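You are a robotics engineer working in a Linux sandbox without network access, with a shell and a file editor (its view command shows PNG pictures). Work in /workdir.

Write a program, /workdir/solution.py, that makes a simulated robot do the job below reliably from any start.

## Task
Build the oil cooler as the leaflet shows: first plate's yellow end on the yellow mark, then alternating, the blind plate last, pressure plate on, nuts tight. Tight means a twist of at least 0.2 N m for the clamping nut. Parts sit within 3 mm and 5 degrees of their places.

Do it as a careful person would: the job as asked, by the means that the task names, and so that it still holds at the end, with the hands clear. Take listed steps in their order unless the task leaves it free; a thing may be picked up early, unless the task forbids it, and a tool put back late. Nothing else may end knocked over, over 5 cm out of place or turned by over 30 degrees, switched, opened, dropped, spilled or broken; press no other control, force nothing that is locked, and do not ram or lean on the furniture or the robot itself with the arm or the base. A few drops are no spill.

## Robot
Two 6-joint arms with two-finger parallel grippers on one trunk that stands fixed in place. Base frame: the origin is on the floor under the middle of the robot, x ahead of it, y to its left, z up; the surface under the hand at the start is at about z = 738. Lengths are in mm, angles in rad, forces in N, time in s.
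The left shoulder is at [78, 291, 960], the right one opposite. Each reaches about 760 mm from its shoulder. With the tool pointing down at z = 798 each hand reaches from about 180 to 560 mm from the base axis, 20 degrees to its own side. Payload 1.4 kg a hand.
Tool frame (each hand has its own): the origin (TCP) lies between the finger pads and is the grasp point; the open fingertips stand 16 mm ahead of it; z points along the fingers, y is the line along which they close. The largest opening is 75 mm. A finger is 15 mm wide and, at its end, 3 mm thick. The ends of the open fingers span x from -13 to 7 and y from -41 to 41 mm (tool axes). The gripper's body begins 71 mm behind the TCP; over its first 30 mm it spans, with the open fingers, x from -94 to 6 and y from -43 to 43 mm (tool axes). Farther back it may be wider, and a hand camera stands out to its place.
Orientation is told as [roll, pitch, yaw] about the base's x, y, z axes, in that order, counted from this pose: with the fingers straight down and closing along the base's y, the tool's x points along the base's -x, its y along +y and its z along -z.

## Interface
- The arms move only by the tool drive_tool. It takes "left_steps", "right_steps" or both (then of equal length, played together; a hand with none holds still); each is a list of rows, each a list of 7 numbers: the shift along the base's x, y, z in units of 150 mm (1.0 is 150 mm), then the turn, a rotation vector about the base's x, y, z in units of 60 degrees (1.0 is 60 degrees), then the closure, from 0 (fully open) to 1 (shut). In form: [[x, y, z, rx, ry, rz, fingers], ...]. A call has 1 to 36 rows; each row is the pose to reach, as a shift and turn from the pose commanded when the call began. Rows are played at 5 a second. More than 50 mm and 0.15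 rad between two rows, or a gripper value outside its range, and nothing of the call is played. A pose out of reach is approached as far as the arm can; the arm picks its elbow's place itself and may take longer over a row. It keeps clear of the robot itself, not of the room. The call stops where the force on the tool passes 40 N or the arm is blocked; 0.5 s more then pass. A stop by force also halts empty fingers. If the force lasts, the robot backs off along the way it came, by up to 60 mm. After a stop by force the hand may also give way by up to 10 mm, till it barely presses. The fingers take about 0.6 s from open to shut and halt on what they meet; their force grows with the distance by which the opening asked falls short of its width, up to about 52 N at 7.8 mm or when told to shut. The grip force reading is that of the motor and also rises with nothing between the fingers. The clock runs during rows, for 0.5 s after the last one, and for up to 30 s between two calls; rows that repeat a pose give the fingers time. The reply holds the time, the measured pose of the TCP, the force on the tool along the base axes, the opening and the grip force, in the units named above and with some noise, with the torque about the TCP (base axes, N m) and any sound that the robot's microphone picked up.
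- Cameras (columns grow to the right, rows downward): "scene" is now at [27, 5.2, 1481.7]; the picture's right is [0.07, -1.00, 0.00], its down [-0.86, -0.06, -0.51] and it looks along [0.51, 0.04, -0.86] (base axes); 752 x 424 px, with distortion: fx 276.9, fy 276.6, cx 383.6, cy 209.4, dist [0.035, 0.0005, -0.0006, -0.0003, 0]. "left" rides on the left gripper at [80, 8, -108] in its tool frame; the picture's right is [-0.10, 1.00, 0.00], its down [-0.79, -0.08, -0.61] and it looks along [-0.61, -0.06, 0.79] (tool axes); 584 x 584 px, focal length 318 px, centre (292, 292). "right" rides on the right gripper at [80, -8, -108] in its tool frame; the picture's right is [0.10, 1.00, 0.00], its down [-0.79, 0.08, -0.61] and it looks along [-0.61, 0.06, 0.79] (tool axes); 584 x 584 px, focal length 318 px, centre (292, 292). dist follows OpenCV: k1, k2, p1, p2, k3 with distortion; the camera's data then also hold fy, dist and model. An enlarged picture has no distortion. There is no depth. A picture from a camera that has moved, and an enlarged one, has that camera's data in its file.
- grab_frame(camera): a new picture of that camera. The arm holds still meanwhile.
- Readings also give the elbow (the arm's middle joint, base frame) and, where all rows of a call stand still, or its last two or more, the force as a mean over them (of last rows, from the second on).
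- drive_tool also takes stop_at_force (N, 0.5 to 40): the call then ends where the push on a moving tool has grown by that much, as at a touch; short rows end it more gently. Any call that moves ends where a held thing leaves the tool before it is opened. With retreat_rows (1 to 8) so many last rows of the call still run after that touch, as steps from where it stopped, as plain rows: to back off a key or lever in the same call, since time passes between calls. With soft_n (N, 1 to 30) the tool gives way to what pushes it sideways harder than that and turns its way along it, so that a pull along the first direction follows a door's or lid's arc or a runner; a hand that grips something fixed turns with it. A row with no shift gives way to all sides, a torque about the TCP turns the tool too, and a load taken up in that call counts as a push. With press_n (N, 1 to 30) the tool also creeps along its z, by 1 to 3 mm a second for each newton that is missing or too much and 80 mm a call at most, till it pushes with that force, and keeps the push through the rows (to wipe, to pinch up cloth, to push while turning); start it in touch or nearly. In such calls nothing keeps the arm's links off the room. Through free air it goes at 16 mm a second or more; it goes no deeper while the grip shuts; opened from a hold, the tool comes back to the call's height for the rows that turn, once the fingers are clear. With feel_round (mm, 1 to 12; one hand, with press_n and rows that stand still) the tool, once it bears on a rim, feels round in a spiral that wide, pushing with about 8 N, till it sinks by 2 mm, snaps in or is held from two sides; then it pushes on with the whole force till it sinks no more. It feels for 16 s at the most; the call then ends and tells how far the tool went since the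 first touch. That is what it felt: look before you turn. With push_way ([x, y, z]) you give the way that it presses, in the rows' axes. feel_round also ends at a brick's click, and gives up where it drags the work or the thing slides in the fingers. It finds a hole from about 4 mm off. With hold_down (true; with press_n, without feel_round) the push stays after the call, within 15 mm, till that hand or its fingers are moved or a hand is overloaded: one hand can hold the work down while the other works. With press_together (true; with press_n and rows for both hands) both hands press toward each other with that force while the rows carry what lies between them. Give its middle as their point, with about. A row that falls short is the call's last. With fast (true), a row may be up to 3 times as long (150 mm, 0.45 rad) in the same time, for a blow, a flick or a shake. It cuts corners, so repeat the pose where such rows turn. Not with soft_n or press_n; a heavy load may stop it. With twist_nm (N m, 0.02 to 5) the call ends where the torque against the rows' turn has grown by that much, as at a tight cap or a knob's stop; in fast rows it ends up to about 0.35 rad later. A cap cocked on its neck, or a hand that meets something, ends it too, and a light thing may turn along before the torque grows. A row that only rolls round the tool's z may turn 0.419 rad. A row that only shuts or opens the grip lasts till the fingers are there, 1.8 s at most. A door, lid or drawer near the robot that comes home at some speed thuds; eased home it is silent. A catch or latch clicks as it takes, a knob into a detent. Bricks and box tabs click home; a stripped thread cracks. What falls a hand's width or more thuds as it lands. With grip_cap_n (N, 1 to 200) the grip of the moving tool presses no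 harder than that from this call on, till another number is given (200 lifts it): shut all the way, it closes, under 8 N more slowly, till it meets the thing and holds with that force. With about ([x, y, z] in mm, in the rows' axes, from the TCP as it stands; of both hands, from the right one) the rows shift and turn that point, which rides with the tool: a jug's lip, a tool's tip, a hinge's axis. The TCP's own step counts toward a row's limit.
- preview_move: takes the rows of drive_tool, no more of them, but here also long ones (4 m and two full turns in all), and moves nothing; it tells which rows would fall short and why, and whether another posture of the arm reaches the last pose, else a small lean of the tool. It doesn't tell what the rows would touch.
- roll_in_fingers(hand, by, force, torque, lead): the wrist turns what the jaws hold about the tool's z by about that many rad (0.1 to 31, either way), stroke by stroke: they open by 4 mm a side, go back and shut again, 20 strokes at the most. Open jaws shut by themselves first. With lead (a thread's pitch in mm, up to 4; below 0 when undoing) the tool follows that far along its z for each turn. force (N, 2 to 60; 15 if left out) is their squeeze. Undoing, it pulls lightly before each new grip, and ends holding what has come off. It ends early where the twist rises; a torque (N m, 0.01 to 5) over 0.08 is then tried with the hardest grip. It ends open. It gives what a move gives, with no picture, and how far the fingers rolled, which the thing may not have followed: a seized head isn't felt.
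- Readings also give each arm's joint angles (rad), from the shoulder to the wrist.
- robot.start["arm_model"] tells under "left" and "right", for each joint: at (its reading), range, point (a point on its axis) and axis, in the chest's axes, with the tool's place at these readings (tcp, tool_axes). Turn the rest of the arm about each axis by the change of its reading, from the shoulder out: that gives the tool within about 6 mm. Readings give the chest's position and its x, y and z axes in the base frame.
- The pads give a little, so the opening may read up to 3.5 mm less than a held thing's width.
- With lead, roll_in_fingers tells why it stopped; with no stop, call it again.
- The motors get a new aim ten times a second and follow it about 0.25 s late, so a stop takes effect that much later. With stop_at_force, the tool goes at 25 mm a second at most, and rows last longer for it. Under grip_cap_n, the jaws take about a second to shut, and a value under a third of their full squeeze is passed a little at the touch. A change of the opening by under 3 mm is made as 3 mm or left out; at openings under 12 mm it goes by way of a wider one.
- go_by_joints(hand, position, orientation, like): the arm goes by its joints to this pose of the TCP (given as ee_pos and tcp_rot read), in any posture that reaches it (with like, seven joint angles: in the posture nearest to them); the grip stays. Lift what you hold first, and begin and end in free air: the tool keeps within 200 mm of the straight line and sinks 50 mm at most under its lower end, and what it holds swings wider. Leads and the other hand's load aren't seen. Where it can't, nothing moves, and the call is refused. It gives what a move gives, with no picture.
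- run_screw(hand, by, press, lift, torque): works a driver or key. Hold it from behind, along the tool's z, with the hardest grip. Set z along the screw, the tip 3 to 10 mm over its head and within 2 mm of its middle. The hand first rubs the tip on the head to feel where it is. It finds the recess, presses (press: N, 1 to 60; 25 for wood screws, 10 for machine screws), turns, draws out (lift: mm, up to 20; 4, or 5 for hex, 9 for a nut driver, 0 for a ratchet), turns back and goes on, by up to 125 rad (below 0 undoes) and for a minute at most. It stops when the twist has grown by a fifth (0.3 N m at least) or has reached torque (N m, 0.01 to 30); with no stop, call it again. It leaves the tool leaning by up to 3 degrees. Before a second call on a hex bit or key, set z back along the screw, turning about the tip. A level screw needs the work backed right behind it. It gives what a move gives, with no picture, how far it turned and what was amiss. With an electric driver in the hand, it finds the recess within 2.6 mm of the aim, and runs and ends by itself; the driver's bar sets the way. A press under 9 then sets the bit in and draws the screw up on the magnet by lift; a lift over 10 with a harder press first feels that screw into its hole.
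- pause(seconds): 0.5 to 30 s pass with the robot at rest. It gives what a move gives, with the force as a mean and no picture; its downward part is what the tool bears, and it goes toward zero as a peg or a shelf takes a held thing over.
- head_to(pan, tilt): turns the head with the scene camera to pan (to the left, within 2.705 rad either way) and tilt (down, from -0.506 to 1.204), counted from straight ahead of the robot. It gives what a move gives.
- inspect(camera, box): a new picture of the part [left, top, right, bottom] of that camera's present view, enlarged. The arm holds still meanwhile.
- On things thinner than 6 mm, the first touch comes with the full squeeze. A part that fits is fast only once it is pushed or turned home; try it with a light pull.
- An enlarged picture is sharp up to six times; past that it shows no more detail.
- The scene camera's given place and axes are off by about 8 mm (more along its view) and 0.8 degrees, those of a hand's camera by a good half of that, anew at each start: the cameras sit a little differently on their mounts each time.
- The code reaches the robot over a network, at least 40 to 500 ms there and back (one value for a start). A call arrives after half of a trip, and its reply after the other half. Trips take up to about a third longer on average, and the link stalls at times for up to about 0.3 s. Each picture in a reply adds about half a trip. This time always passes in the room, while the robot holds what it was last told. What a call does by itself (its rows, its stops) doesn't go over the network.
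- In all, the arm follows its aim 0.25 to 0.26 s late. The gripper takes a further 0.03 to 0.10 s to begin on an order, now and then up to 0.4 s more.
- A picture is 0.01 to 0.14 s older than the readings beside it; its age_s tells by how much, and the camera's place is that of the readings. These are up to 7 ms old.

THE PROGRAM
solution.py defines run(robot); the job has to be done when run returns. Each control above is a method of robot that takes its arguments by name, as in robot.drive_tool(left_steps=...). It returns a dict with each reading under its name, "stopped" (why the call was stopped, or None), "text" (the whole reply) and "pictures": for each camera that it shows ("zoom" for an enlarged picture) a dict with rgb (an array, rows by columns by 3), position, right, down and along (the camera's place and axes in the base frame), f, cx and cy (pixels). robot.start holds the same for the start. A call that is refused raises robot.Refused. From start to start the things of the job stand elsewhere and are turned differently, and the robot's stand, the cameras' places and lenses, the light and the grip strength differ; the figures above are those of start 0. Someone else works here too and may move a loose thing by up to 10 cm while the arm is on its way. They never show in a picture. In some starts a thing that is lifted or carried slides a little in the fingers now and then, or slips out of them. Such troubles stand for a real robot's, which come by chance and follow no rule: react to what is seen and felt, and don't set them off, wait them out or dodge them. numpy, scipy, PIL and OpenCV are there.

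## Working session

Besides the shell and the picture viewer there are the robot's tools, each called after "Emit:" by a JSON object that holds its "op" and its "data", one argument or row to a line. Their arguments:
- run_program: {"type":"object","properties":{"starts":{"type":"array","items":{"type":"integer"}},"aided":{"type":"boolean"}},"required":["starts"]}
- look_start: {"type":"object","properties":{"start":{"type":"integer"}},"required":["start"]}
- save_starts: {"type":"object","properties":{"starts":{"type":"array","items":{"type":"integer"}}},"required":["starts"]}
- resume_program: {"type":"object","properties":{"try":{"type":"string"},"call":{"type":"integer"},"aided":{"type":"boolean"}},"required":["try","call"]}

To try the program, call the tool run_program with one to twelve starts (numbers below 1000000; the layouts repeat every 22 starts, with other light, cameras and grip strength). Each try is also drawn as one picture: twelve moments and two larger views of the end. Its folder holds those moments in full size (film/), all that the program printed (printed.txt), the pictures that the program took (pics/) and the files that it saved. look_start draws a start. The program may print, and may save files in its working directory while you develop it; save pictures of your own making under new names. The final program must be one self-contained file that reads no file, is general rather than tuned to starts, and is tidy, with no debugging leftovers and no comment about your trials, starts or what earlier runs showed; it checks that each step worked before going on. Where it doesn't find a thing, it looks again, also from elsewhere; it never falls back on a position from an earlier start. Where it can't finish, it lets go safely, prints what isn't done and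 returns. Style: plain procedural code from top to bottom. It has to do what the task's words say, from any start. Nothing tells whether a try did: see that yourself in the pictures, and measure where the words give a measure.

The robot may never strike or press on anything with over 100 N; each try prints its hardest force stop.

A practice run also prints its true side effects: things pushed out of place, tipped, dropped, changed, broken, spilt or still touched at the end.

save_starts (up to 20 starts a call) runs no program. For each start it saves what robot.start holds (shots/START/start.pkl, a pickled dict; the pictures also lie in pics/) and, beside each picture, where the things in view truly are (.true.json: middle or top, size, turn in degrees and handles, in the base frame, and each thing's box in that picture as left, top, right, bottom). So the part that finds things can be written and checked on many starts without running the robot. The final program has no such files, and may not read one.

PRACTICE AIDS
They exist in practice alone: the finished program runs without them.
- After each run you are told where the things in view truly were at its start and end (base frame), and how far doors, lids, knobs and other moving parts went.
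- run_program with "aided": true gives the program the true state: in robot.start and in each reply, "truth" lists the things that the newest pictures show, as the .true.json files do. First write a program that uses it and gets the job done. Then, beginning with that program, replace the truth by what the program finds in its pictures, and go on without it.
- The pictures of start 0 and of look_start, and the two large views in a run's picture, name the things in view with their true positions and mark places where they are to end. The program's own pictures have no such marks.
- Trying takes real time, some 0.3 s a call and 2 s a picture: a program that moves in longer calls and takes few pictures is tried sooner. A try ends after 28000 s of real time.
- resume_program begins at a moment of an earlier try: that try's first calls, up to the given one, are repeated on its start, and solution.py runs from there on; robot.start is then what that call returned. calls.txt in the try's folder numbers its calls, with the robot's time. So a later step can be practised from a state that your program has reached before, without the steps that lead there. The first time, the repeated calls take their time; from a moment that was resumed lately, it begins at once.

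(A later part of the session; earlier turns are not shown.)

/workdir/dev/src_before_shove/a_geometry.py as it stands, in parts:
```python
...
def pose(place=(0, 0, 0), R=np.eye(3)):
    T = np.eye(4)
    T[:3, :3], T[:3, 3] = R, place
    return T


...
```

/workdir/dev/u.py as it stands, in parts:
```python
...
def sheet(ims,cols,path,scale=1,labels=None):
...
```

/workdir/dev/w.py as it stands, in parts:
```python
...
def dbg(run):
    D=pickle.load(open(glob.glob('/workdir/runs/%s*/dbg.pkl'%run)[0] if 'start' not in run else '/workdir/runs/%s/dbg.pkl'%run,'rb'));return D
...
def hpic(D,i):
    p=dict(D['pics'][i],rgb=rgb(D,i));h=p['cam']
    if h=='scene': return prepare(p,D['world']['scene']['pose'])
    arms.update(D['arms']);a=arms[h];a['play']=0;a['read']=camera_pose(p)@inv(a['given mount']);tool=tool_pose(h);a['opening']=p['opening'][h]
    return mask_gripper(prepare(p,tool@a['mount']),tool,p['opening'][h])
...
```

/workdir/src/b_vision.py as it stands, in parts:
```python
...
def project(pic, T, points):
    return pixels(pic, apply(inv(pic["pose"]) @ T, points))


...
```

```bash
cd /workdir && cat src/e_planning.py src/f_handling.py
```

```text
# ---------------------------------------------------------------- choosing grips

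OUT_OF_REACH = 1000.0       # the least that a pose costs which the arm cannot take
FAILURE = 25.0              # what a grip costs more for each time that it has failed


def cheapest(ways, is_possible):
    """Of ways that begin with their cost, the cheapest one within reach that is possible, or None."""
    return next((way for way in sorted(ways, key=lambda way: way[0])
                 if way[0] < OUT_OF_REACH and is_possible(*way[1:])), None)


def block(T, low, high):
    """An obstacle: a box between two corners in the frame T."""
    return inv(T @ pose(np.add(low, high) / 2)), np.subtract(high, low) / 2


def obstacles(without=None):
    """The cooler as far as it is built, and the loose parts."""
    base = world["base"]
    blocks = [block(base, (-115, -55, -BASE_HEIGHT), (115, 55, -44)), block(base, (-110, -50, -44), (110, 50, 0))]
    blocks += [block(base, (x - 4, y - 4, 0), (x + 4, y + 4, PIN_HEIGHT)) for x, y in PINS]
    blocks += [block(base, (x - 4, y - 4, 0), (x + 4, y + 4, STUD_HEIGHT)) for x, y in STUDS]
    placed = [(kind, part["pose"]) for kind, parts in world["parts"].items() for part in parts if part is not without]
    if world["top"]:
        placed.append((world["top"][0], base @ world["top"][1]))
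    return blocks + [block(T, *box) for kind, T in placed for box in BODIES[kind]]


@functools.cache
def hand_points(hand, opening):
    """Points on the fingers, the gripper's body, the wrist and the camera, in the tool's frame."""
    points = []
    for up in np.arange(0, 80, 5.0):
        back = np.interp(up, [0, 6, 26, 41, 51, 66], [-4, -11, -28, -43, -54, -94])
        thick = np.interp(up, [0, 26, 63], [2, 7, 25])
        points += [(x, s * (opening / 2 + y), TIP - up) for x in np.linspace(back, 6, 2 + int((6 - back) / 8))
                   for y in np.linspace(0, thick, 2 + int(thick / 10)) for s in (1, -1)]
    points += itertools.product(np.linspace(-94, 6, 11), np.linspace(-50, 50, 11), (-65, -90))
    points += [(-44 + 38 * np.cos(a), 38 * np.sin(a), z) for a in np.arange(0, 6.2, 0.39) for z in range(-260, -90, 20)]
    points += itertools.product(range(9, 100, 10), 8 * SIDE[hand] + np.array([-13, 0, 13]), (-103, -129))
    return np.array(points, float)


def clearance(points, blocks):
    beyond = [np.abs(apply(T, points)) - half for T, half in blocks]
    return min((norm(np.maximum(d, 0), axis=1) + np.minimum(d.max(1), 0)).min() for d in beyond)


def make_grip(spot, yaw, tilt, lean, width, slack, cost, final):
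    """A way to hold a part: the tool's pose in the part's frame, with the higher fingertip at the spot's depth.

    A final grip leaves free what has to go onto the cooler; the others only serve to bring a part nearer."""
    upright = rz(yaw * DEG) @ rx(lean * DEG)
    R, opening = upright @ facing(0, tilt * DEG), width + slack
    tips = np.array(spot, float) - upright[:, 2] * opening / 2 * abs(np.tan(lean * DEG))
    lowest = tips[2] - np.abs(R[2, :2]) @ [5, opening / 2 + 2]
    tips += upright[:, 2] * max(0, 0.5 - PLATE_ON_RAILS - lowest)
    return dict(hold=pose(tips - R @ [1, 0, TIP], R), up=upright[:, 2], width=width * np.cos(lean * DEG),
                opening=opening, lean=abs(lean), cost=cost, final=final)


GRIPS = {
    "plate": [make_grip((0, 0, -5), yaw, tilt, lean, 58, 12, abs(tilt + 20) / 10 + abs(lean), tilt < -8)
              for yaw in (0, 180) for tilt in (-31, -26, -20, -14, 0, 15) for lean in (0, 5, -5)]
    + [make_grip((x, 0, -2.5), yaw, tilt, 0, 58, 12, 30 + abs(tilt) / 10 + abs(x) / 10, False)
       for x in (0, 25, -25) for yaw in (0, 180) for tilt in (-30, -15, 0, 15, 25)]
    + [make_grip((end * 91.7, y, -6), 90 - 90 * end, tilt, lean, 23.6, 7,
                 10 + abs(tilt + 10) / 10 + lean ** 2 / 20, False)
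       for end in (1, -1) for y in (17.2, -17.2) for tilt in range(-20, 31, 10) for lean in range(-22, 23, 2)],
    "cover": [make_grip((0, 0, 9), yaw, tilt, 0, 14, 24, abs(tilt + 20) / 10, True)
              for yaw in (0, 180) for tilt in range(-45, 1, 5)]
    + [make_grip((0, 0, 9), yaw, tilt, 0, 40, 18, 10 + abs(tilt + 10) / 10, True)
       for yaw in (90, 270) for tilt in range(-40, 1, 10)],
    "nut": [make_grip((0, 0, -9), yaw, tilt, 0, 26, 14, abs(tilt + 15) / 10, True)
            for yaw in range(0, 360, 15) for tilt in (0, -8, -15, -22, -28, -34, -40)]}
PUSHES = {end: [make_grip((end * 104, y, 0.5), 90 - 90 * end, tilt, lean, 0, 0, (abs(tilt) + abs(lean)) / 5, False)
                for y in (15, -15) for tilt in range(-30, 11, 10) for lean in range(-28, 29, 4)] for end in (1, -1)}


def strain(hand, T):
    """What working at a pose costs: the arm is the less exact, the more it is stretched."""
    spare = spare_reach(hand, T)
    return OUT_OF_REACH - 10 * spare if spare < 0 else 8 * np.exp(-spare / 10)


def taking(hand, grip, T):
    """What it costs to take a part at T; a grip counts the more, the more often it has failed there."""
    tool = T @ grip["hold"]
    return strain(hand, tool) + FAILURE * sum(norm((tool - failed)[:3, 3]) < 12 for failed in arms[hand]["failed"])


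def is_clear(hand, grip, T, blocks, margin=4.0):
    """Whether the hand can come down on a part at T without touching anything else."""
    points = apply(T @ grip["hold"], hand_points(hand, grip["opening"]))
    return (np.all(points[:, 2] > world["table"] + room_over(points, margin > 0) + margin - 6)
            and all(clearance(points + height * T[:3, :3] @ grip["up"], blocks) > margin for height in (0, 25)))


def can_move(part, hand, grip, rest, margin):
    return rest is None or all(is_clear(hand, grip, T, obstacles(part), margin) for T in (part["pose"], rest))


def best_grip(T, blocks, choice, margin):
    grips = [(cost + taking(hand, grip, T), hand, grip) for cost, hand, grip in choice if cost < OUT_OF_REACH]
    return cheapest(grips, lambda hand, grip: is_clear(hand, grip, T, blocks, margin))


def has_room(kind, T, blocks, margin=8.0):
    (left, near, bottom), (right, far, _) = BODIES[kind][0]
    underside = list(itertools.product(np.linspace(left, right, 20), np.linspace(near, far, 5), (bottom,)))
    return clearance(apply(T, underside), blocks) > margin


def low_way(hand, grip, hold, A, B, blocks):
    """The tool's path that takes a plate from A to B without lifting it further, or None if things are in its way.

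    It runs straight, or with a bend around the cooler's end."""
    base, bends = world["base"], [raised(A, max(0, (B - A)[2, 3]))]
    (_, y, z), (x, _, _) = apply(inv(base), [bends[0][:3, 3], B[:3, 3]])
    bends += [pose(apply(base, [x + wider * np.sign(x), y + farther * np.sign(y), z]), rz(turn * DEG) @ A[:3, :3])
              for farther in (0, 10) for turn in (0, 8, -8) for wider in (30, 55, 10)]
    for bend in bends if norm(gap(A, B)[3:]) < 1 else ():
        path = [within_reach(hand, T @ hold) for T in between(A, bend, 22) + between(bend, B, 22)]
        if all(has_room("plate", T, blocks, 6) and is_clear(hand, grip, T, blocks) for T in path @ inv(hold)):
            return path
    return None


def over_seat(base, seat, height, roll=0.0):
    """A part's pose at a height over the base and above its seat, rolled about the base's long axis."""
    return base @ pose([*seat[:2, 3], height], rx(roll) @ seat[:3, :3])


def seating(hand, kind, hold, seats, height=None):
    """The cheapest way to bring a held part onto one of its seats: cost, seat, and the roll that the reach asks for."""
    most, height = {"plate": 8, "cover": 2, "nut": 0}[kind], height or ON_TIPS[kind] + 8
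    ways = [(strain(hand, over_seat(world["base"], seat, height, roll * DEG) @ hold) + 0.6 * abs(roll),
             seat, roll * DEG) for seat in seats for roll in range(-most, most + 1)]
    return min(ways, key=lambda way: way[0])


def plan(kind, parts, seats, margin):
    """The next move toward getting one of the parts onto a seat: part, hand, grip, and a place to put it down first
    if no hand can do it well in one go. None if there is no such move."""
    finals = [(grip["cost"] + seating(hand, kind, grip["hold"], seats)[0], hand, grip)
              for hand in SIDE for grip in GRIPS[kind] if grip["final"]]
    others = [(grip["cost"] + FAILURE, hand, grip) for hand in SIDE for grip in GRIPS[kind] if not grip["lean"]]
    ways = [(way[0] + norm((world["base"] - part["pose"])[:3, 3]) / 30, part, *way[1:], None) for part in parts
            if (way := best_grip(part["pose"], obstacles(part), finals, margin))]
    for part in parts if all(way[0] > 2 * FAILURE for way in ways) else ():
        blocks = obstacles(part)
        rests = [(way[0] + norm((T - part["pose"])[:3, 3]) / 50, norm(gap(part["pose"], T)[3:]), T)
                 for T in free_rests(kind, blocks) if (way := best_grip(T, blocks, finals + others, margin))]
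        for hand, grip in itertools.product(SIDE, GRIPS[kind]):
            first = grip["cost"] + taking(hand, grip, part["pose"])
            if first < OUT_OF_REACH:
                ways += [(first + turn * (1 + grip["lean"] ** 2 / 10) + strain(hand, T @ grip["hold"]) + then,
                          part, hand, grip, T) for then, turn, T in rests]
    way = cheapest(ways, functools.partial(can_move, margin=margin))
    return way and way[1:]


def plan_push(plates, margin):
    """A push with the shut fingers that slides a plate lengthwise to where a hand can take it; or None."""
    choice, ways = [(grip["cost"], hand, grip) for hand in SIDE for grip in GRIPS["plate"]], []
    for plate, end, distance in itertools.product(plates, PUSHES, (30, 50, 70)):
        T, blocks = plate["pose"], obstacles(plate)
        rest = pose(-end * distance * levelled(T)[:3, 0]) @ T
        if has_room("plate", rest, blocks, 0) and best_grip(rest, blocks, choice, 4):
            ways += [(distance + grip["cost"] + taking(hand, grip, T) + strain(hand, rest @ grip["hold"]),
                      plate, hand, grip, rest) for hand in SIDE for grip in PUSHES[end]]
    way = cheapest(ways, functools.partial(can_move, margin=margin))
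    return way and way[1:]


def plan_righting(nuts, margin):
    """A move that tips a fallen nut toward upright, or at least brings it to where a hand can do so; or None."""
    yaws, tilts, ways = np.arange(0, 360, 15) * DEG, np.arange(-42, 31, 12) * DEG, []

    def around(nut, yaw, tilt):
        R = facing(yaw, tilt)
        return pose(apply(nut, [0, 0, -KNURL_HEIGHT / 2]) - R @ [1, 0, TIP - 2], R)

    def grip_on(nut, yaw, tilt):
        return dict(hold=inv(nut) @ around(nut, yaw, tilt), up=nut[2, :3], width=26, opening=40, final=False)

    def tipping_place(hand, T, blocks):
        ends = tilts[[0, -1]]
        places = [(sum(strain(hand, around(rest, yaw, end)) for end in ends) + norm((rest - T)[:3, 3]) / 100, rest, yaw)
                  for rest in world["rests"]["nut"] if has_room("nut", rest, blocks) for yaw in yaws]
        return cheapest(places, lambda rest, yaw: all(
            is_clear(hand, grip_on(rest, yaw, end), rest, blocks, margin + 3) for end in ends))

    for nut, hand in itertools.product(nuts, SIDE):
        T = nut["pose"]
        across = yaws if abs(T[2, 2]) > 0.99 else np.arctan2(T[1, 2], T[0, 2]) + np.array([0, np.pi])
        place = tipping_place(hand, T, obstacles(nut))
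        for yaw, tilt, end in itertools.product(across, tilts, tilts) if place else ():
            grip = grip_on(T, yaw, tilt)
            rest = resting_nut(apply(place[1], [0, 0, -NUT_HEIGHT]), facing(place[2], end) @ grip["hold"][:3, :3].T)
            quarters = np.searchsorted([33, 112], tilt_of(rest) / DEG)       # of a turn, that it will settle at
            cost = place[0] + taking(hand, grip, T) + 100 * quarters + abs(tilt_of(rest) / DEG - 90 * quarters)
            ways.append((cost, nut, hand, grip, rest))
    way = cheapest(ways, lambda nut, hand, grip, _: is_clear(hand, grip, nut["pose"], obstacles(nut), margin))
    return way and way[1:]


def next_move(kind, parts, seats):
    for margin in (4.0, 1.0, 0.0):
        way = (plan(kind, parts, seats, margin) or (kind == "plate" and plan_push(parts, margin))
               or (kind == "nut" and plan_righting(parts, margin)))
        if way:
            return way
    raise Missing(f"no {kind} was found that a hand can get at")


def free_rests(kind, blocks):
    """Poses where a part can be put down for a while: places that other parts have left."""
    return [T @ pose(R=rz(turn)) for T in world["rests"][kind] if has_room(kind, T, blocks)
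            for turn in np.arange(0, 360, 45 if kind == "nut" else 180) * DEG]


# ---------------------------------------------------------------- handling the parts

def look_at_lying(hand, kind, T, radius):
    """The lying part near T as this hand's camera sees it."""
    pic, best = hand_picture(hand), (None, 0.6)
    for around in [raised(T, height) for height in (0, 6, -6)]:
        if best[1] < 0.8:
            found = [find_nut(pic, around, radius)] if kind == "nut" else find_lying(
                pic, kind, around, (radius, radius), np.arange(-9, 10, 3) * DEG, 2)
            best = max([best] + found, key=lambda part: part[1])
    note("lying", kind, best[0] is not None and gap(T, best[0]) * [1, 1, 1, 57, 57, 57], best[1])  #dbg
    if best[0] is None:
        raise Trouble(f"the {kind} is not where it was")
    return best[0]


def look_at_nut(hand, T):
    """The pose of a nut near T, from its bore in an enlarged picture, and the quality of the fit."""
    camera = dict(arms[hand]["view"], pose=tool_pose(hand) @ arms[hand]["mount"])
    pic = hand_picture(hand, zoom_box(camera, T[:3, 3], 56))
    guesses = search_bores(pic, T, (14, 14), 2) + [raised(T, height) for height in (0, 2, -2, 4, -4)]
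    return best_fit(pic, SHAPES["bore"], guesses, (5, 5, 5, 0.1, 0.1, 0.001))


def look_at_held(hand, kind):
    """Measures how the part sits in the fingers; tells by how many mm its rim has moved there."""
    arm, tool = arms[hand], tool_pose(hand)
    if arm["opening"] < arm["grip"]["width"] - 5:
        raise Trouble(f"the {kind} has left the fingers")
    if kind == "nut" and not arm["grip"]["final"]:
        return 0.0
    if kind == "nut":
        T, quality = look_at_nut(hand, tool @ inv(arm["hold"]))
    else:
        pic, pivot, slack = hand_picture(hand), pose([1, 0, TIP - 4]), (5, 5, 5, 0.1, 0.1, 0.1)
        guesses = [tool @ pivot @ pose(shift, ry(turn * DEG)) @ inv(pivot) @ inv(arm["hold"])
                   for shift in ((0, 0, 0), (0, 0, 4), (7, 0, 0), (-7, 0, 0)) for turn in (0, 5, -5, 12, -12)]
        unmoved = fit(pic, SHAPES[kind], guesses[0], slack, (4, 3, 2, 2))
        T, quality = max(unmoved, best_fit(pic, SHAPES[kind], guesses, slack), key=lambda result: result[1])
    hold = inv(T) @ tool_pose(hand)
    change = gap(inv(arm["hold"]), inv(hold))
    note("held", kind, change * [1, 1, 1, 57, 57, 57], quality, arm["opening"])  #dbg
    trace("held", kind=kind, T=T, cam=tool_pose(hand) @ arm["mount"], tool=tool, q=quality)  #dbg
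    if quality < 0.6:
        raise Unseen(f"the {kind} is not seen in the fingers")
    arm["hold"] = hold
    return norm(change[:3]) + (13 if kind == "nut" else 90) * norm(change[3:])


def look_at_base(pic, near, top):
    """The base's pose as a camera finds it from where it is now: roughly with the top part's help, then without."""
    for hand, arm in arms.items():
        if arm["grip"]:
            pic = mask_out(pic, tool_pose(hand) @ inv(arm["hold"]), corners(*BODIES[arm["taken"][0]][0]))
    slack, model = (8, 8, 6, 0.015, 0.015, 0.03), base_shape(top, False)
    shifts = sorted(itertools.product(range(-18, 19, 6), (-6, 0, 6), (0,)), key=norm)
    base, _ = best_fit(pic, base_shape(top), [pose(shift) @ near for shift in shifts], slack, (24, 16, 10, 6, 4))
    base, _ = fit(pic, model, base, slack, (8, 6, 4, 3, 2, 2))
    shifts = 2 * np.vstack([np.zeros(3), np.eye(3), -np.eye(3)])
    base, quality = best_fit(pic, model, [base @ pose(shift) for shift in shifts], slack, (6, 4, 3, 2, 2))
    note("base", gap(world["base"], base) * [1, 1, 1, 57, 57, 57], quality)  #dbg
    trace("base", T=base, cam=pic["pose"], near=near, top=top, taken=list(world["studs taken"]), q=quality)  #dbg
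    if quality < 0.5:
        raise Unseen("the base is not seen in its place")
    return base


def home_in(hand, T, tool, look):
    """Takes the tool to its pose in the frame of a thing near T, and looks until it is there. Gives the thing's pose.

    What is found that way holds in that posture, however far the arm lies off its readings."""
    for _ in range(4):
        settle(hand, within_reach(hand, T @ tool), (2, 3, 1))
        T = look(T)
        if miss(hand, T @ tool)[0] < 3.5:
            break
    return T


def sight_seat(hand, kind, grip, seats):
    """The base's pose as the empty hand sees it from where it will hold a part over its seat, hiding the base."""
    def look(near):
        return look_at_base(hand_picture(hand), near, world["top"])

    _, seat, roll = seating(hand, kind, grip["hold"], seats)
    tool = over_seat(pose(), seat, ON_TIPS[kind] + 5, roll) @ grip["hold"]
    travel(hand, within_reach(hand, raised(world["base"] @ tool, 40)), carry_height(kind))
    return home_in(hand, look(world["base"]), tool, look)


def reach_down(hand, kind, part, grip):
    """Brings the fingers down beside a part; gives its pose as this hand has seen it."""
    T = part["pose"]
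    arms[hand]["failed"].append(T @ grip["hold"])      # taken back once the fingers have closed on the part

    def above(height):
        return T @ pose(height * grip["up"]) @ grip["hold"]

    def look(near, radius=12):
        seen = part["pose"] = look_at_lying(hand, kind, near, radius)
        if spare_reach(hand, seen @ grip["hold"]) < -3.5 or not is_clear(hand, grip, seen, obstacles(part), -2):
            note("MOVED", spare_reach(hand, seen @ grip["hold"]))  #dbg
            raise Moved(f"the {kind} does not lie where this hand can take it")
        return seen

    travel(hand, within_reach(hand, stepped_back(above(45), 25 * grip["final"]), T[:3, 3]), carry_height(kind))
    T = look(T, 28)
    for _ in range(4):
        T = home_in(hand, T, inv(T) @ above(22), look)
        settle(hand, above(11), (1.2, 2.5, 0.7))
        follow(hand, [above(7), above(3), above(0)])
        for _ in range(2):
            if miss(hand, above(0))[1] > 1.5:
                follow(hand, [above(0)])
        note("down", miss(hand, above(0)), spare_reach(hand, above(0)))  #dbg
        if np.all(miss(hand, above(0))[:2] < 3):
            return T
    raise Trouble(f"the fingers did not get down beside the {kind}")


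def push(hand, start, shift):
    """Shifts the tool in short steps, and stops where that meets resistance."""
    for T in between(start, pose(shift) @ start, 8):
        follow(hand, [T])
        note("push", miss(hand, T))  #dbg
        if miss(hand, T)[0] > 8:
            break


def pick_up(hand, kind, part, grip, T):
    arm = arms[hand]
    set_fingers(hand, 0)
    note("shut", arm["opening"], grip["width"])  #dbg
    if not -4 < arm["opening"] - grip["width"] < 2.5:
        raise Trouble(f"the fingers did not close on the {kind}")
    arm.update(grip=grip, hold=inv(T) @ tool_pose(hand), load=WEIGHTS[kind], taken=(kind, T))
    arm["failed"].pop()
    world["parts"][kind] = [other for other in world["parts"][kind] if other is not part]
    move(hand, within_reach(hand, raised(tool_pose(hand), 20)), 7)
    look_at_held(hand, kind)


def stepped_back(tool, distance):
    """The tool's pose shifted level, toward its camera's side."""
    return pose(distance * unit(tool[:3, 0] * [1, 1, 0])) @ tool


def carry_height(kind):
    return world["base"][2, 3] + PIN_HEIGHT + (55 if kind == "cover" else 45)


def let_go(hand):
    arm = arms[hand]
    set_fingers(hand, arm["grip"]["opening"])
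    arm.update(grip=None, load=0.0)


def rise(hand, height=None):
    """Draws the fingers out upward and lifts the hand to a height, or clear of the cooler's pins."""
    now = tool_pose(hand)
    lift = (height or carry_height("nut") - 12) - now[2, 3]
    if lift > 8:
        out = pose(min(lift, 24) * unit([0, 0, 1] - now[2, 1] * now[:3, 1])) @ now
        path = between(now, out, 8) + between(out, raised(out, max(0, lift - 24)), 15)
        follow(hand, [within_reach(hand, T, T[:3, 3]) for T in path])


def withdraw(hand):
    rise(hand)
    park(hand)


def make_ready(hand, opening):
    """Gives a hand the room to work; its fingers take this opening as it moves on."""
    withdraw(OTHER[hand])
    rise(hand)
    arms[hand]["closure"] = 1 - opening / 75


def cooler_picture():
    for hand in SIDE:
        withdraw(hand)
    return scene_picture(world["base"][:3, 3] + [0, 0, 20], 380)


def put_down(hand, kind, T):
    """Carries the held part to T and leaves it there. A plate, which an ear holds less surely, is carried low."""
    arm = arms[hand]
    now = tool_pose(hand) @ inv(arm["hold"])
    path = kind == "plate" and low_way(hand, arm["grip"], arm["hold"], now, raised(T, 18), obstacles())
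    note("low way", bool(path))  #dbg
    if path:
        follow(hand, path)
    else:
        travel(hand, within_reach(hand, raised(T, 30) @ arm["hold"]), carry_height(kind))
    with contextlib.suppress(Unseen):
        look_at_held(hand, kind)
    settle(hand, raised(T, 14) @ arm["hold"], (3, 5, 1))
    follow(hand, [raised(T, height) @ arm["hold"] for height in (8, 4, 1, -2)])
    let_go(hand)
    rise(hand, T[2, 3] + 45)


def stack_part(hand, base, kind, seats):
    """Lowers the held plate or cover along the pins onto the stack."""
    arm, on_tips = arms[hand], ON_TIPS[kind]
    _, seat, roll = seating(hand, kind, arm["hold"], seats)

    def tool_at(height):
        return pose([shift, 0, 0]) @ over_seat(base, seat, height, roll) @ arm["hold"]

    for shift in (0, 0, 3, -3):
        travel(hand, within_reach(hand, tool_at(on_tips + 16)), carry_height(kind))
        look_at_held(hand, kind)
        settle(hand, tool_at(on_tips + 5), (0.9, 2.5, 0.5))
        note("hover", miss(hand, tool_at(on_tips + 5)), spare_reach(hand, tool_at(on_tips + 5)), roll / DEG, shift)  #dbg
        follow(hand, [tool_at(height) for height in on_tips - np.arange(0, 17, 4)])
        moved = look_at_held(hand, kind)
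        note("on pins", moved, gap(over_seat(base, seat, on_tips - 16, roll), tool_pose(hand) @ inv(arm["hold"])) * [1, 1, 1, 57, 57, 57])  #dbg
        if moved < 5 and miss(hand, tool_at(on_tips - 16))[1] < 7:
            break
    else:
        raise Trouble(f"the {kind} does not go onto the pins")
    on_pins, roll = tool_at(on_tips - 16), seating(hand, kind, arm["hold"], [seat], seat[2, 3] + 8)[2]
    tips = apply(inv(base) @ tool_at(0), hand_points(hand, arm["grip"]["opening"]))[:, 2].min()
    lowest = seat[2, 3] + max(-3, -1 - tips)
    follow(hand, between(on_pins, tool_at(lowest), 7))
    note("low", lowest - seat[2, 3], miss(hand, tool_at(lowest)))  #dbg
    let_go(hand)
    rise(hand)
    move(hand, within_reach(hand, raised(stepped_back(tool_pose(hand), 70), 20)))
    if not is_seated(hand_picture(hand), kind, seat):
        raise Trouble(f"the {kind} is not in its seat")


def is_seated(pic, kind, seat):
    """Whether the picture shows the plate or cover in its seat; if so, it is the cooler's new top."""
    try:
        base = look_at_base(pic, world["base"], (kind, seat))
    except Unseen:
        return False
    (T, quality), (_, turned) = [fit(pic, SHAPES[kind], base @ seat @ pose(R=rz(turn)), (5, 5, 5, 0.05, 0.05, 0.05),
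                                     (8, 5, 3, 2, 2)) for turn in (0, np.pi)]
    higher, distance = gap(base @ seat, T)[2], norm((pic["pose"] - T)[:3, 3])
    off = gap(base @ seat, along_sight(pic, T, -higher))
    note("SEATED?", off * [1, 1, 0, 57, 57, 57] + [0, 0, higher, 0, 0, 0], quality, turned, truth("plate", base[:3, 3] + [0, 0, 70]))  #dbg
    trace("seated", kind=kind, T=T, cam=pic["pose"], q=quality)  #dbg
    seated = (quality > max(0.6, turned if kind == "plate" else 0)
              and norm(off[:2]) < 3 and abs(higher) < 2 + distance / 300 and norm(off[3:]) < 3 * DEG)
    if seated:
        world["top"] = kind, nudge(seat, off * [1, 1, 0, 0, 0, 1]) if kind == "plate" else seat
    return seated
```

```bash
cd /workdir && cat src/g_nuts.py src/h_job.py src/z_debug.py; cat dev/w.py dev/e18.py dev/e19.py dev/rep.py
```

```text
# ---------------------------------------------------------------- the nuts

PITCH = 1.25
THREAD = 7.7                # how far a nut runs down its stud
NUT_OPENING = 40.0
SWEEP_STEP = 8 * DEG
TWIST = 0.3                 # N m: the 0.2 that make a nut tight, and the friction in the wrist


def nut_seat(stud, turn=0.0):
    return pose([*stud, COVER_TOP + NUT_HEIGHT], rz(turn))


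def set_nut_on(hand, base, seats):
    """Lowers the held nut until the stud's tip has gone into it."""
    arm, on_tip = arms[hand], ON_TIPS["nut"]
    _, seat, _ = seating(hand, "nut", arm["hold"], seats)

    def tool_at(height):
        return over_seat(base, seat, height) @ arm["hold"]

    travel(hand, within_reach(hand, tool_at(on_tip + 12)), carry_height("nut"))
    for _ in range(8):
        look_at_held(hand, "nut")
        with contextlib.suppress(Unseen):
            base = look_at_base(hand_picture(hand), base, world["top"])
        nut = inv(base) @ tool_pose(hand) @ inv(arm["hold"])
        note("nut at", nut[:3, 3] - [*seat[:2, 3], on_tip], truth("nut", tool_pose(hand)[:3, 3]))  #dbg
        if nut[2, 3] < on_tip - 3 and norm((nut - seat)[:2, 3]) < 4:
            let_go(hand)
            return
        if nut[2, 3] < on_tip + 6:
            move(hand, raised(tool_pose(hand), on_tip + 8 - nut[2, 3]))
        settle(hand, tool_at(on_tip + 4), (0.8, 2, 0.7))
        follow(hand, [tool_at(on_tip - depth) for depth in (0, 3, 6, 9)])
    raise Trouble("the nut does not go onto its stud")


def around_nut(stud, yaw, tilt):
    R = facing(yaw, tilt)
    return pose(apply(world["base"], [*stud, COVER_TOP + 9]) - R @ [1, 0, TIP], R)


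def widest_sweep(stud):
    """The hand that can turn the nut on a stud the farthest in one stroke, and its poses along that stroke."""
    best = None, []
    for tilt, hand in itertools.product(np.arange(-14, -39, -4) * DEG, SIDE):
        poses = [around_nut(stud, yaw, tilt) for yaw in np.arange(np.pi, -np.pi, -SWEEP_STEP)]
        for reached, stretch in itertools.groupby(poses, lambda T: spare_reach(hand, T) > 18):
            sweep = list(stretch)
            if reached and len(sweep) > len(best[1]) + 1:
                best = hand, sweep
    if len(best[1]) < 4:
        raise Trouble("no hand can turn the nut")
    return best


def approach_nut(stud, height):
    """Brings the open fingers around the nut on a stud; gives the hand and its poses along a stroke."""
    hand, sweep = widest_sweep(stud)
    nut, over = raised(world["base"] @ nut_seat(stud), height), raised(sweep[len(sweep) // 2], height + 26)
    make_ready(hand, NUT_OPENING)
    travel(hand, within_reach(hand, over), carry_height("nut"))
    seen = home_in(hand, nut, inv(nut) @ over, lambda near: look_at_lying(hand, "nut", near, 22))
    sweep = [pose((seen - nut)[:3, 3]) @ T for T in sweep]
    settle(hand, raised(sweep[len(sweep) // 2], height + 18), (2, 3, 1))
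    move(hand, sweep[len(sweep) // 2], 8)
    return hand, sweep


def swing(hand, sweep, goal):
    """Turns the open fingers about the nut, to the pose of the sweep with this number."""
    nearest = int(np.argmin([norm(gap(T, tool_pose(hand))[3:]) for T in sweep]))
    if nearest != goal:
        follow(hand, sweep[goal:nearest:2 * np.sign(nearest - goal)][::-1], fast=True)
    settle(hand, sweep[goal], (2, 2.5, 1), 3)


def turn_nut(hand, sweep, stops):
    """One clockwise stroke by these poses of the sweep, cut short once the nut has resisted three times.

    Tells how far it went, and the twist at each stop."""
    arm, twists = arms[hand], []
    swing(hand, sweep, stops[0])
    set_fingers(hand, 0)
    if not 22.5 < arm["opening"] < 28.5:
        raise Trouble("the fingers did not close on the nut")
    start = heading(tool_pose(hand))
    try:
        for first, last in itertools.pairwise(stops):
            follow(hand, sweep[first + 1:last + 1])
            twists.append(arm["torque"][2])
            if sum(twist > TWIST for twist in twists) == 3:
                break
    except Trouble as stop:
        if "left the tool" not in str(stop):        # which is how fingers that skid over the knurl are reported
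            raise
    turned = (start - heading(tool_pose(hand)) + 1) % (2 * np.pi) - 1
    note("stroke", turned / DEG, np.array(twists), DBG["last"][hand + "_grasp_force"])  #dbg
    set_fingers(hand, NUT_OPENING)
    return turned, twists


def gap_under_nut(pic, stud):
    """How far the nut on a stud stands over the cover: where the line of sight to it meets the stud's axis."""
    seat = look_at_base(pic, world["base"], world["top"]) @ nut_seat(stud)
    T, quality = max((find_nut(pic, raised(seat, height), 3) for height in (0, 4, 8)), key=lambda nut: nut[1])
    eye, nut = apply(inv(seat), [pic["pose"][:3, 3], T[:3, 3]])
    sight = (nut - eye) / norm((nut - eye)[:2])
    on_axis = nut - sight * (nut[:2] @ sight[:2])
    note("GAP", on_axis, quality, truth("nut", seat[:3, 3]))  #dbg
    if quality < 0.6 or norm(on_axis[:2]) > 4:
        raise Trouble("the nut is not seen on its stud")
    return on_axis[2]


def run_nut_down(stud):
    """Turns a nut down until it is about to touch the cover."""
    before = [np.inf] * 3
    while (height := gap_under_nut(cooler_picture(), stud)) > 1.5:
        if height > before[-3] - 0.5:
            raise Trouble("the nut does not run down its stud")
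        before.append(height)
        hand, sweep = approach_nut(stud, height)
        to_go = min(height, THREAD) / PITCH * 2 * np.pi
        for _ in range(40):
            turned, twists = turn_nut(hand, sweep, (0, min(int(to_go / SWEEP_STEP), len(sweep) - 1)))
            to_go -= turned
            if max(twists, default=TWIST) > 0.8 * TWIST or to_go < 3 * SWEEP_STEP:
                break


def tighten_nut(stud):
    """Turns a nut until it keeps resisting; tells whether it was tight already."""
    (hand, sweep), twists = approach_nut(stud, 0), []
    for _ in range(20):
        twists += turn_nut(hand, sweep, range(max(0, len(sweep) // 2 - 7), len(sweep), 2)[:8])[1]
        if sum(twist > TWIST for twist in twists[-6:]) >= 3:
            return max(twists[:2]) > TWIST
    raise Trouble("the nut does not get tight")


# ---------------------------------------------------------------- the job

def clear_hands():
    """Puts back what a hand still holds, and takes both hands away."""
    keep_readings(world["robot"].pause(seconds=0.5))
    for hand, arm in arms.items():
        if arm["grip"] and arm["opening"] > arm["grip"]["width"] - 5:
            with contextlib.suppress(Trouble):
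                put_down(hand, *arm["taken"])
        arm.update(grip=None, load=0.0)
        if not is_parked(hand):
            set_fingers(hand, min(75, arm["opening"] + 10))
            withdraw(hand)


def persist(step, *arguments):
    """Does a step. After any trouble it frees the hands, looks over the table anew and tries again."""
    missing = False
    for attempt in range(10):
        try:
            if attempt:
                clear_hands()
                survey(by_hand=missing or attempt > 2)
            return step(*arguments, attempt)
        except Trouble as trouble:
            print(f"Looking again: {trouble}.")
            note("TROUBLE", trouble, truth(""))  #dbg
            missing = isinstance(trouble, Missing)
    raise Trouble("the step failed ten times")


def take(kind, blind, seats):
    """Gets a part into a hand that can bring it onto one of the seats; gives that hand and the base as it sees it."""
    for _ in range(8):
        parts = [part for part in world["parts"][kind] if part["blind"] == blind]
        part, hand, grip, rest = next_move(kind, parts, seats)
        note("PLAN", kind, seats[0][:3, 3], part["pose"], hand, grip["hold"], rest if rest is not None else "")  #dbg
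        make_ready(hand, grip["opening"])
        base = sight_seat(hand, kind, grip, seats) if rest is None else None
        planned = part["pose"]
        try:
            seen = reach_down(hand, kind, part, grip)
        except Moved:
            continue
        if not grip["width"]:
            push(hand, seen @ grip["hold"], (rest - planned)[:3, 3])
            survey()
            continue
        pick_up(hand, kind, part, grip, seen)
        if rest is None:
            return hand, base
        put_down(hand, kind, rest)
        world["parts"][kind].append(dict(part, pose=rest))
        if kind == "nut":
            survey()
    raise Trouble(f"the {kind} did not come within reach")


def fit_plate(kind, blind, seats, attempt):
    if attempt:
        pic = cooler_picture()
        if any(is_seated(pic, kind, seat) for seat in seats):
            return
    stack_part(*take(kind, blind, seats), kind, seats)


def fit_nut(stud, attempt):
    seats = [nut_seat(stud, turn * DEG) for turn in range(0, 360, 15)]
    if stud not in world["studs taken"]:
        set_nut_on(*take("nut", False, seats), seats)
        world["studs taken"].append(stud)
    run_nut_down(stud)


def tighten_nuts(attempt):
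    """Goes round the nuts crosswise until all of them are found tight, since each of them eases the others."""
    for stud in STUDS if attempt else ():
        fit_nut(stud, attempt)
    if not any(all([tighten_nut(stud) for stud in STUDS]) for _ in range(4)):
        raise Trouble("the nuts do not stay tight")
    pic = cooler_picture()
    if max(gap_under_nut(pic, stud) for stud in STUDS) > 1.5:
        raise Trouble("a nut is not down on the pressure plate")


def get_ready():
    for hand in SIDE:
        park(hand)
    find_base()
    calibrate()
    map_clutter(survey())
    plates, covers = [[part["pose"] for part in world["parts"][kind]] for kind in ("plate", "cover")]
    spots = [(A + B)[:2, 3] / 2 for A, B in itertools.combinations(plates, 2) if norm((A - B)[:2, 3]) < 100]
    spots += [apply(T, [x, 0, 0])[:2] for T in covers for x in (-70, 0, 70)]
    world["rests"] = dict(plate=[raised(levelled(T), world["table"] + PLATE_ON_RAILS - T[2, 3]) for T in plates],
                          cover=covers, nut=[pose([*spot, world["table"] + NUT_HEIGHT]) for spot in spots])


def run(robot):
    begin(robot)
    steps = [("finding the parts", get_ready, ())]
    for k in range(9):
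        seat = pose([0, 0, (k + 0.5) * PLATE_STEP], rz(k * np.pi))
        name = f"channel plate {k + 1}" if k < 8 else "the blind plate"
        steps.append((name, persist, (fit_plate, "plate", k == 8, [seat])))
    seats = [pose([0, 0, COVER_TOP], rz(turn)) for turn in (0, np.pi)]
    steps.append(("the pressure plate", persist, (fit_plate, "cover", False, seats)))
    back_first = sorted(STUDS, key=lambda stud: stud[1])
    steps += [(f"nut {k + 1}", persist, (fit_nut, stud)) for k, stud in enumerate(back_first)]
    steps.append(("tightening the nuts", persist, (tighten_nuts,)))
    steps = steps[resumed(robot):]  #dbg
    try:
        while steps:
            _, step, arguments = steps[0]
            step(*arguments)
            del steps[0]
            checkpoint(16 - len(steps))  #dbg
    except (Trouble, robot.Refused) as trouble:
        print(f"Stopped: {trouble}. Not done: {', '.join(step[0] for step in steps)}.")
    try:
        clear_hands()
    except (Trouble, robot.Refused) as trouble:
        print(f"The hands could not be taken away: {trouble}.")
    fetch_picture("scene"); note("FINAL", truth("plate"), truth("nut"))  #dbg

# ---- development only
import pickle, time, traceback
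np.set_printoptions(suppress=True, linewidth=250, precision=2)
DBG = dict(calls=[], pics=[], trace=[], n=0, t0=time.time(), truth=None, last=None)
def fmt(a):
    if isinstance(a, (float, np.floating)): return "%.2f" % a
    if isinstance(a, np.ndarray) and a.shape == (4, 4): return str(np.r_[a[:3, 3], Rotation.from_matrix(a[:3, :3]).as_euler("xyz") / DEG])
    if isinstance(a, (list, tuple)): return "(" + ", ".join(fmt(b) for b in a) + ")"
    return str(a)
def note(*a):
    with open("notes.txt", "a") as f: print("[c%d p%d %ds]" % (DBG["n"], len(DBG["pics"]) - 1, time.time() - DBG["t0"]), *[fmt(b) for b in a], file=f)
def trace(tag, **k): DBG["trace"].append(dict(tag=tag, call=DBG["n"], pic=len(DBG["pics"]) - 1, **k))
def checkpoint(name, **k):
    pickle.dump(({a: b for a, b in world.items() if a != "robot"}, arms, k), open("state_%s.pkl" % name, "wb")); note("CHECKPOINT", name)
def restore(robot, path):
    w, a, k = pickle.load(open(path, "rb")); world.update(w, robot=robot); arms.update(a); return k
RESUME = None
_begin = begin
def begin(robot):
    if RESUME is None: _begin(robot)
def resumed(robot):
    if RESUME is None: return 0
    restore(robot, "/workdir/runs/%s/state_%d.pkl" % RESUME[:2]); DBG["n"] = RESUME[2]; return RESUME[1]
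def truth(name, near=None):
    t = [x for x in DBG["truth"] or [] if name in x["name"]]
    if near is not None and t: t = [min(t, key=lambda x: norm(np.array(x["centre"]) - near))]
    return [(x["centre"], x["yaw"], x["tilt"]) for x in t]
class Spy:
    def __init__(self, robot): self.r = robot; self.start = robot.start; self.Refused = robot.Refused
    def __getattr__(self, name):
        def call(**k):
            r = getattr(self.r, name)(**k); DBG["n"] += 1
            if r.get("truth"): DBG["truth"] = r["truth"]
            if "time_s" in r: DBG["last"] = r
            DBG["calls"].append((name, k, {a: b for a, b in r.items() if a != "pictures"}))
            if "sound" in r["text"] or "heard" in r["text"]: note("SOUND", [l for l in r["text"].split("\n") if "sound" in l or "heard" in l])
            for p in r.get("pictures", {}).values():
                DBG["pics"].append(dict(p, rgb=cv2.imencode(".jpg", p["rgb"][..., ::-1], [1, 96, cv2.IMWRITE_JPEG_SAMPLING_FACTOR, cv2.IMWRITE_JPEG_SAMPLING_FACTOR_444])[1], cam=k.get("camera"), call=DBG["n"], truth=r.get("truth"), opening={h: a.get("opening") for h, a in arms.items()}))
            return r
        return call
_run = run
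def run(robot):
    try: _run(Spy(robot))
    except Exception: note(traceback.format_exc()); print(traceback.format_exc()[-700:])
    note("END", DBG["last"] and DBG["last"]["time_s"])
    pickle.dump(dict(DBG, arms=arms, world={a: b for a, b in world.items() if a != "robot"}), open("dbg.pkl", "wb"))
# loads the solution's modules into one namespace for offline tests
import glob,pickle,time,sys
for f in sorted(glob.glob('/workdir/src/[a-y]_*.py')): exec(compile(open(f).read(),f,'exec'))
from u import load,sheet
np.set_printoptions(suppress=True,linewidth=200,precision=2)
def note(*a,**k): pass
def draw(pic,model,T,im=None,k=1):
    im=cv2.resize(pic['rgb'],None,fx=k,fy=k,interpolation=cv2.INTER_CUBIC) if im is None else im
    C=inv(pic['pose'])@T
    m=match(pic,model,C,2)
    if m:
      for u,f,w in zip(pixels(pic,apply(C,m[0])),m[2],m[3]):
        cv2.circle(im,tuple(int(x) for x in np.round(((u+.5)*k-.5)*4)),4,(0,255,0) if w>.5 and norm(u-f)<1 else (255,0,0),-1,cv2.LINE_AA,2)
    return im
def dbg(run):
    D=pickle.load(open(glob.glob('/workdir/runs/%s*/dbg.pkl'%run)[0] if 'start' not in run else '/workdir/runs/%s/dbg.pkl'%run,'rb'));return D
def rgb(D,i): return np.ascontiguousarray(cv2.imdecode(D['pics'][i]['rgb'],1)[...,::-1])
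def trace(*a,**k): pass
def hpic(D,i):
    p=dict(D['pics'][i],rgb=rgb(D,i));h=p['cam']
    if h=='scene': return prepare(p,D['world']['scene']['pose'])
    arms.update(D['arms']);a=arms[h];a['play']=0;a['read']=camera_pose(p)@inv(a['given mount']);tool=tool_pose(h);a['opening']=p['opening'][h]
    return mask_gripper(prepare(p,tool@a['mount']),tool,p['opening'][h])
def layout(n):
    import zlib,copy
    global _L
    if '_L' not in globals(): _L=pickle.loads(zlib.decompress(open('/workdir/dev/layouts.z','rb').read()))
    s,W,A=copy.deepcopy(_L[n]);world.update(W);arms.update(A);return s

# practice only: collects pictures of fallen nuts; the truth names the spots
_pick_up = pick_up
DROPS = dict(n=0, rng=None, studs=set(), true={}, grid=False)
def pick_up(hand, kind, part, grip, T):
    _pick_up(hand, kind, part, grip, T)
    if kind != "nut": return
    rng = DROPS["rng"] = DROPS["rng"] or np.random.default_rng(int(abs(world["base"][0, 3]) * 1000))
    key = len(world["studs taken"])
    if key in DROPS["studs"]: return
    DROPS["studs"].add(key)
    arm = arms[hand]; now = tool_pose(hand)
    follow(hand, between(now, within_reach(hand, raised(now, rng.uniform(30, 90)) @ pose(R=ry(rng.uniform(0.2, 0.7))))))
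    now = tool_pose(hand); arm["closure"] = max(0, 1 - (arm["opening"] + 5) / 75)
    follow(hand, [within_reach(hand, pose([*rng.normal(0, 8, 2), 25]) @ now)] * 2)
    set_fingers(hand, 0)
    raise Trouble("FORCED DROP " + kind)
def run_nut_down(stud): gap_under_nut(cooler_picture(), stud)
def tighten_nuts(attempt): pass
def survey_nuts(views, thorough):
    n = len(DBG["pics"]); first = n - len(views)
    true = {tuple(t["centre"]): t for p in DBG["pics"][first:] for t in p["truth"] or [] if "clamping nut" in t["name"]}
    trace("survey", first=first, n=len(views), true=true, parts={k: list(v) for k, v in world["parts"].items()}, top=world["top"], middles=[m for m, _ in views], poses=[p["pose"] for _, p in views])
    world["studs taken"] = []
    for c, t in true.items():
        if c[2] < world["table"] - 20: continue
        under = [stud for stud in STUDS if norm(gap(world["base"], pose(c))[:2] - stud) < 11 and t["tilt"] < 25]
        world["studs taken"] += under
        if under: continue
        spot = np.array([c[0] - 2, c[1], world["table"] if c[2] < world["table"] + 60 else world["base"][2, 3] + COVER_TOP])
        pic = scene_picture(spot, 380)
        T, q = max((find_nut(pic, resting_nut(spot, rz(yaw * DEG) @ ry(t["tilt"] * DEG)), 10) for yaw in range(0, 360, 20 if 3 < t["tilt"] < 177 else 360)), key=lambda r: r[1])
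        note("true nut", c, t["tilt"], T, q); trace("nut", spot=spot, true=t, T=T, q=q)
        world["parts"]["nut"].append(dict(pose=T, blind=False))
    if world["top"] and world["top"][0] == "cover" and not DROPS["grid"]:
        DROPS["grid"] = True
        for x in (330, 510, 690):
            for y in (-450, -150, 150, 450):
                scene_picture(np.array([x, world["base"][1, 3] + y, world["table"]]), 380); trace("grid")
_survey = survey
def survey(by_hand=False):
    return _survey(by_hand or len(DROPS["studs"]) > len(world["studs taken"]))
_look_at_lying = look_at_lying
def look_at_lying(hand, kind, T, radius):
    seen = None
    try:
        seen = _look_at_lying(hand, kind, T, radius); return seen
    finally:
        if kind == "nut": trace("lying", T=T, radius=radius, seen=seen, cam=tool_pose(hand) @ arms[hand]["mount"])

def run(robot):
    def show(tag, r): note(tag, r["left_ee_pos"], r["left_tcp_rot"], r["right_ee_pos"], r["stopped"], [l[:260] for l in r["text"].split("\n") if "reach" in l or "command" in l])
    def go(tag, hand, d, n, **k): show(tag, robot.drive_tool(**{hand + "_steps": [[*(np.array(d) / 150 * (i + 1) / n), 0, 0, 0, 0] for i in range(n)]}, **k))
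    show("start", robot.pause(seconds=0.5))
    go("down40", "left", (0, 0, -40), 2)
    go("up200", "left", (0, 0, 200), 5)
    go("zero", "left", (0, 0, 0), 1)
    go("down100", "left", (0, 0, -100), 3)
    go("down100", "left", (0, 0, -100), 3)
    show("joints", robot.go_by_joints(hand="left", position=[190, 530, 1005], orientation=[0, 0, 0]))
    go("zero", "left", (0, 0, 0), 1)
    go("up", "left", (20, 20, 20), 1); go("back", "left", (-20, -20, -20), 1)
    go("down", "left", (-20, -20, -20), 1); go("back", "left", (20, 20, 20), 1)
def rep(f,*pairs):
    f='/workdir/src/'+f if not f.startswith('/') else f
    s=open(f).read()
    for a,b in zip(pairs[::2],pairs[1::2]):
        assert s.count(a)==1,(s.count(a),a)
        s=s.replace(a,b)
    open(f,'w').write(s)
def repdef(f,name,new):
    import re
    f='/workdir/src/'+f
    s=open(f).read()
    m=re.search(r'^def '+name+r'\(.*?(?=^\S|\Z)(?<=\n\n)',s,re.S|re.M);assert m,name
    old=m.group(0);tail=old[len(old.rstrip('\n')):]
    open(f,'w').write(s[:m.start()]+(new.strip('\n')+tail if new else '')+s[m.end():])
```

```bash
cd /workdir && ls runs | tail -40; cat dev/t105.py dev/t106.py; cat dev/u.py; cat dev/show.py; df -h . | tail -1
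```

```text
037_start99
038_start100
038_start101
038_start102
038_start103
038_start104
038_start105
038_start106
038_start107
038_start88
038_start99
039_start110
039_start112
039_start115
039_start119
039_start120
039_start124
039_start126
039_start99
040_start112
041_start200
041_start201
041_start202
041_start203
041_start204
041_start205
041_start206
041_start207
041_start208
041_start209
041_start210
041_start211
045_start12
045_start14
045_start327
045_start332
045_start333
045_start345
045_start349
046_start204
from w import *
D=dbg('045_start12')
for i in (584,585,703):
    n,k,r=D['calls'][i-1]
    print(i,n,len(k.get('left_steps',[])),np.array(k.get('left_steps',[[0]]))[[0,-1]],r['stopped'],[l for l in r['text'].split('\n') if not l.startswith(('right','chest','head','time','left_f','left_g','left_to','left_el'))])
print(D['calls'][582][2]['left_joint angles'])
print([(j['range']) for j in pickle.load(open('../shots/12/start.pkl','rb'))['arm_model']['left']['joints']])
from w import *
ims=[];lab=[]
for s,j in ((14,1),(349,1),(333,2)):
    D=dbg('045_start%d'%s);t=[t for t in D['trace'] if t['tag']=='survey' and not t['true']][0]
    im=rgb(D,t['first']+j);ims.append(im[:,150:560]);lab.append('%d p%d'%(s,t['first']+j))
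sheet(ims,3,'a.png',1,lab)
import pickle,cv2,numpy as np
def load(run): return pickle.load(open(f'/workdir/runs/{run}/log.pkl','rb'))
def sheet(ims,cols,path,scale=1,labels=None):
    h=max(i.shape[0] for i in ims);w=max(i.shape[1] for i in ims)
    rows=(len(ims)+cols-1)//cols
    g=np.zeros((rows*h,cols*w,3),np.uint8)
    for k,i in enumerate(ims):
        i=np.ascontiguousarray(i).copy()
        if i.ndim==2:i=np.dstack([i]*3)
        if labels is not None: cv2.putText(i,str(labels[k]),(4,16),0,0.5/min(1,scale*1.3),(0,255,0),1)
        g[k//cols*h:k//cols*h+i.shape[0],k%cols*w:k%cols*w+i.shape[1]]=i
    if scale!=1:g=cv2.resize(g,None,fx=scale,fy=scale,interpolation=cv2.INTER_AREA if scale<1 else cv2.INTER_CUBIC)
    cv2.imwrite(path,g[:,:,::-1])
from k import *
def camT(p): return pose(p['position'],Rotation.from_matrix(np.stack([p['right'],p['down'],p['along']],1)).as_matrix())
def px(p,P): return P[...,:2]/P[...,2:]*p['f']+[p['cx']-.5,p['cy']-.5]
def tf(T,X): return np.asarray(X,float)@T[:3,:3].T+T[:3,3]
def orthoview(p,Tco,xr,yr,s,z=0,grid=10,gamma=1):
    xs=np.arange(xr[0]*s,xr[1]*s+1)/s;ys=np.arange(yr[1]*s,yr[0]*s-1,-1)/s
    X,Y=np.meshgrid(xs,ys);U=px(p,tf(Tco,np.dstack([X,Y,X*0+z]))).astype(np.float32)
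    im=cv2.remap(p['rgb'],U[...,0],U[...,1],cv2.INTER_CUBIC)
    im=(255*(im/255)**gamma).astype(np.uint8)
    if grid:
        for x in range(int(np.ceil(xr[0]/grid))*grid,xr[1]+1,grid):
            for y in range(int(np.ceil(yr[0]/grid))*grid,yr[1]+1,grid):
                cv2.drawMarker(im,(int((x-xr[0])*s),int((yr[1]-y)*s)),(255,0,0),cv2.MARKER_CROSS,4)
                if x==int(np.ceil(xr[0]/grid))*grid: cv2.putText(im,str(y),(2,int((yr[1]-y)*s)+4),0,.35,(0,255,0))
            cv2.putText(im,str(x),(int((x-xr[0])*s)-8,10),0,.35,(0,255,0))
    return im
from w import *
ims=[];lab=[]
for a in sys.argv[1:-2]:
    run,I=a.split('=');D=dbg(run)
    for i in ([int(a) for a in I.split(',')] if ':' not in I else range(*[int(a) for a in I.split(':')])): ims.append(rgb(D,i));lab.append('%s %d'%(run[9:],i))
sheet(ims,int(sys.argv[-2]),'a.png',float(sys.argv[-1]),lab)
/dev/vda        252G   13G   69G  16% /
```

```bash
cd /workdir/dev && cp -r ../src src_before_colour && cat > t107.py <<'E'
from w import *
ims=[];lab=[];S=[]
for run in sorted(glob.glob('../runs/045_*')):
    run=run.split('/')[-1];D=dbg(run);seen=set()
    for t in D['trace']:
        if t['tag']=='nut' and tuple(t['true']['centre']) not in seen:
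            seen.add(tuple(t['true']['centre']))
            p=hpic(D,t['pic']);u=project(p,pose(),np.array(t['true']['centre'])).round().astype(int)
            im=np.pad(p['rgb'],((40,40),(40,40),(0,0)))[u[1]:u[1]+80,u[0]:u[0]+80]
            ims.append(cv2.resize(im,None,fx=1.6,fy=1.6,interpolation=cv2.INTER_CUBIC));lab.append('%s %d %.2f'%(run[9:],t['true']['tilt'],t['q']))
print(len(ims))
sheet(ims,11,'a.png',1,lab)
E
python t107.py
```

```text
44
```

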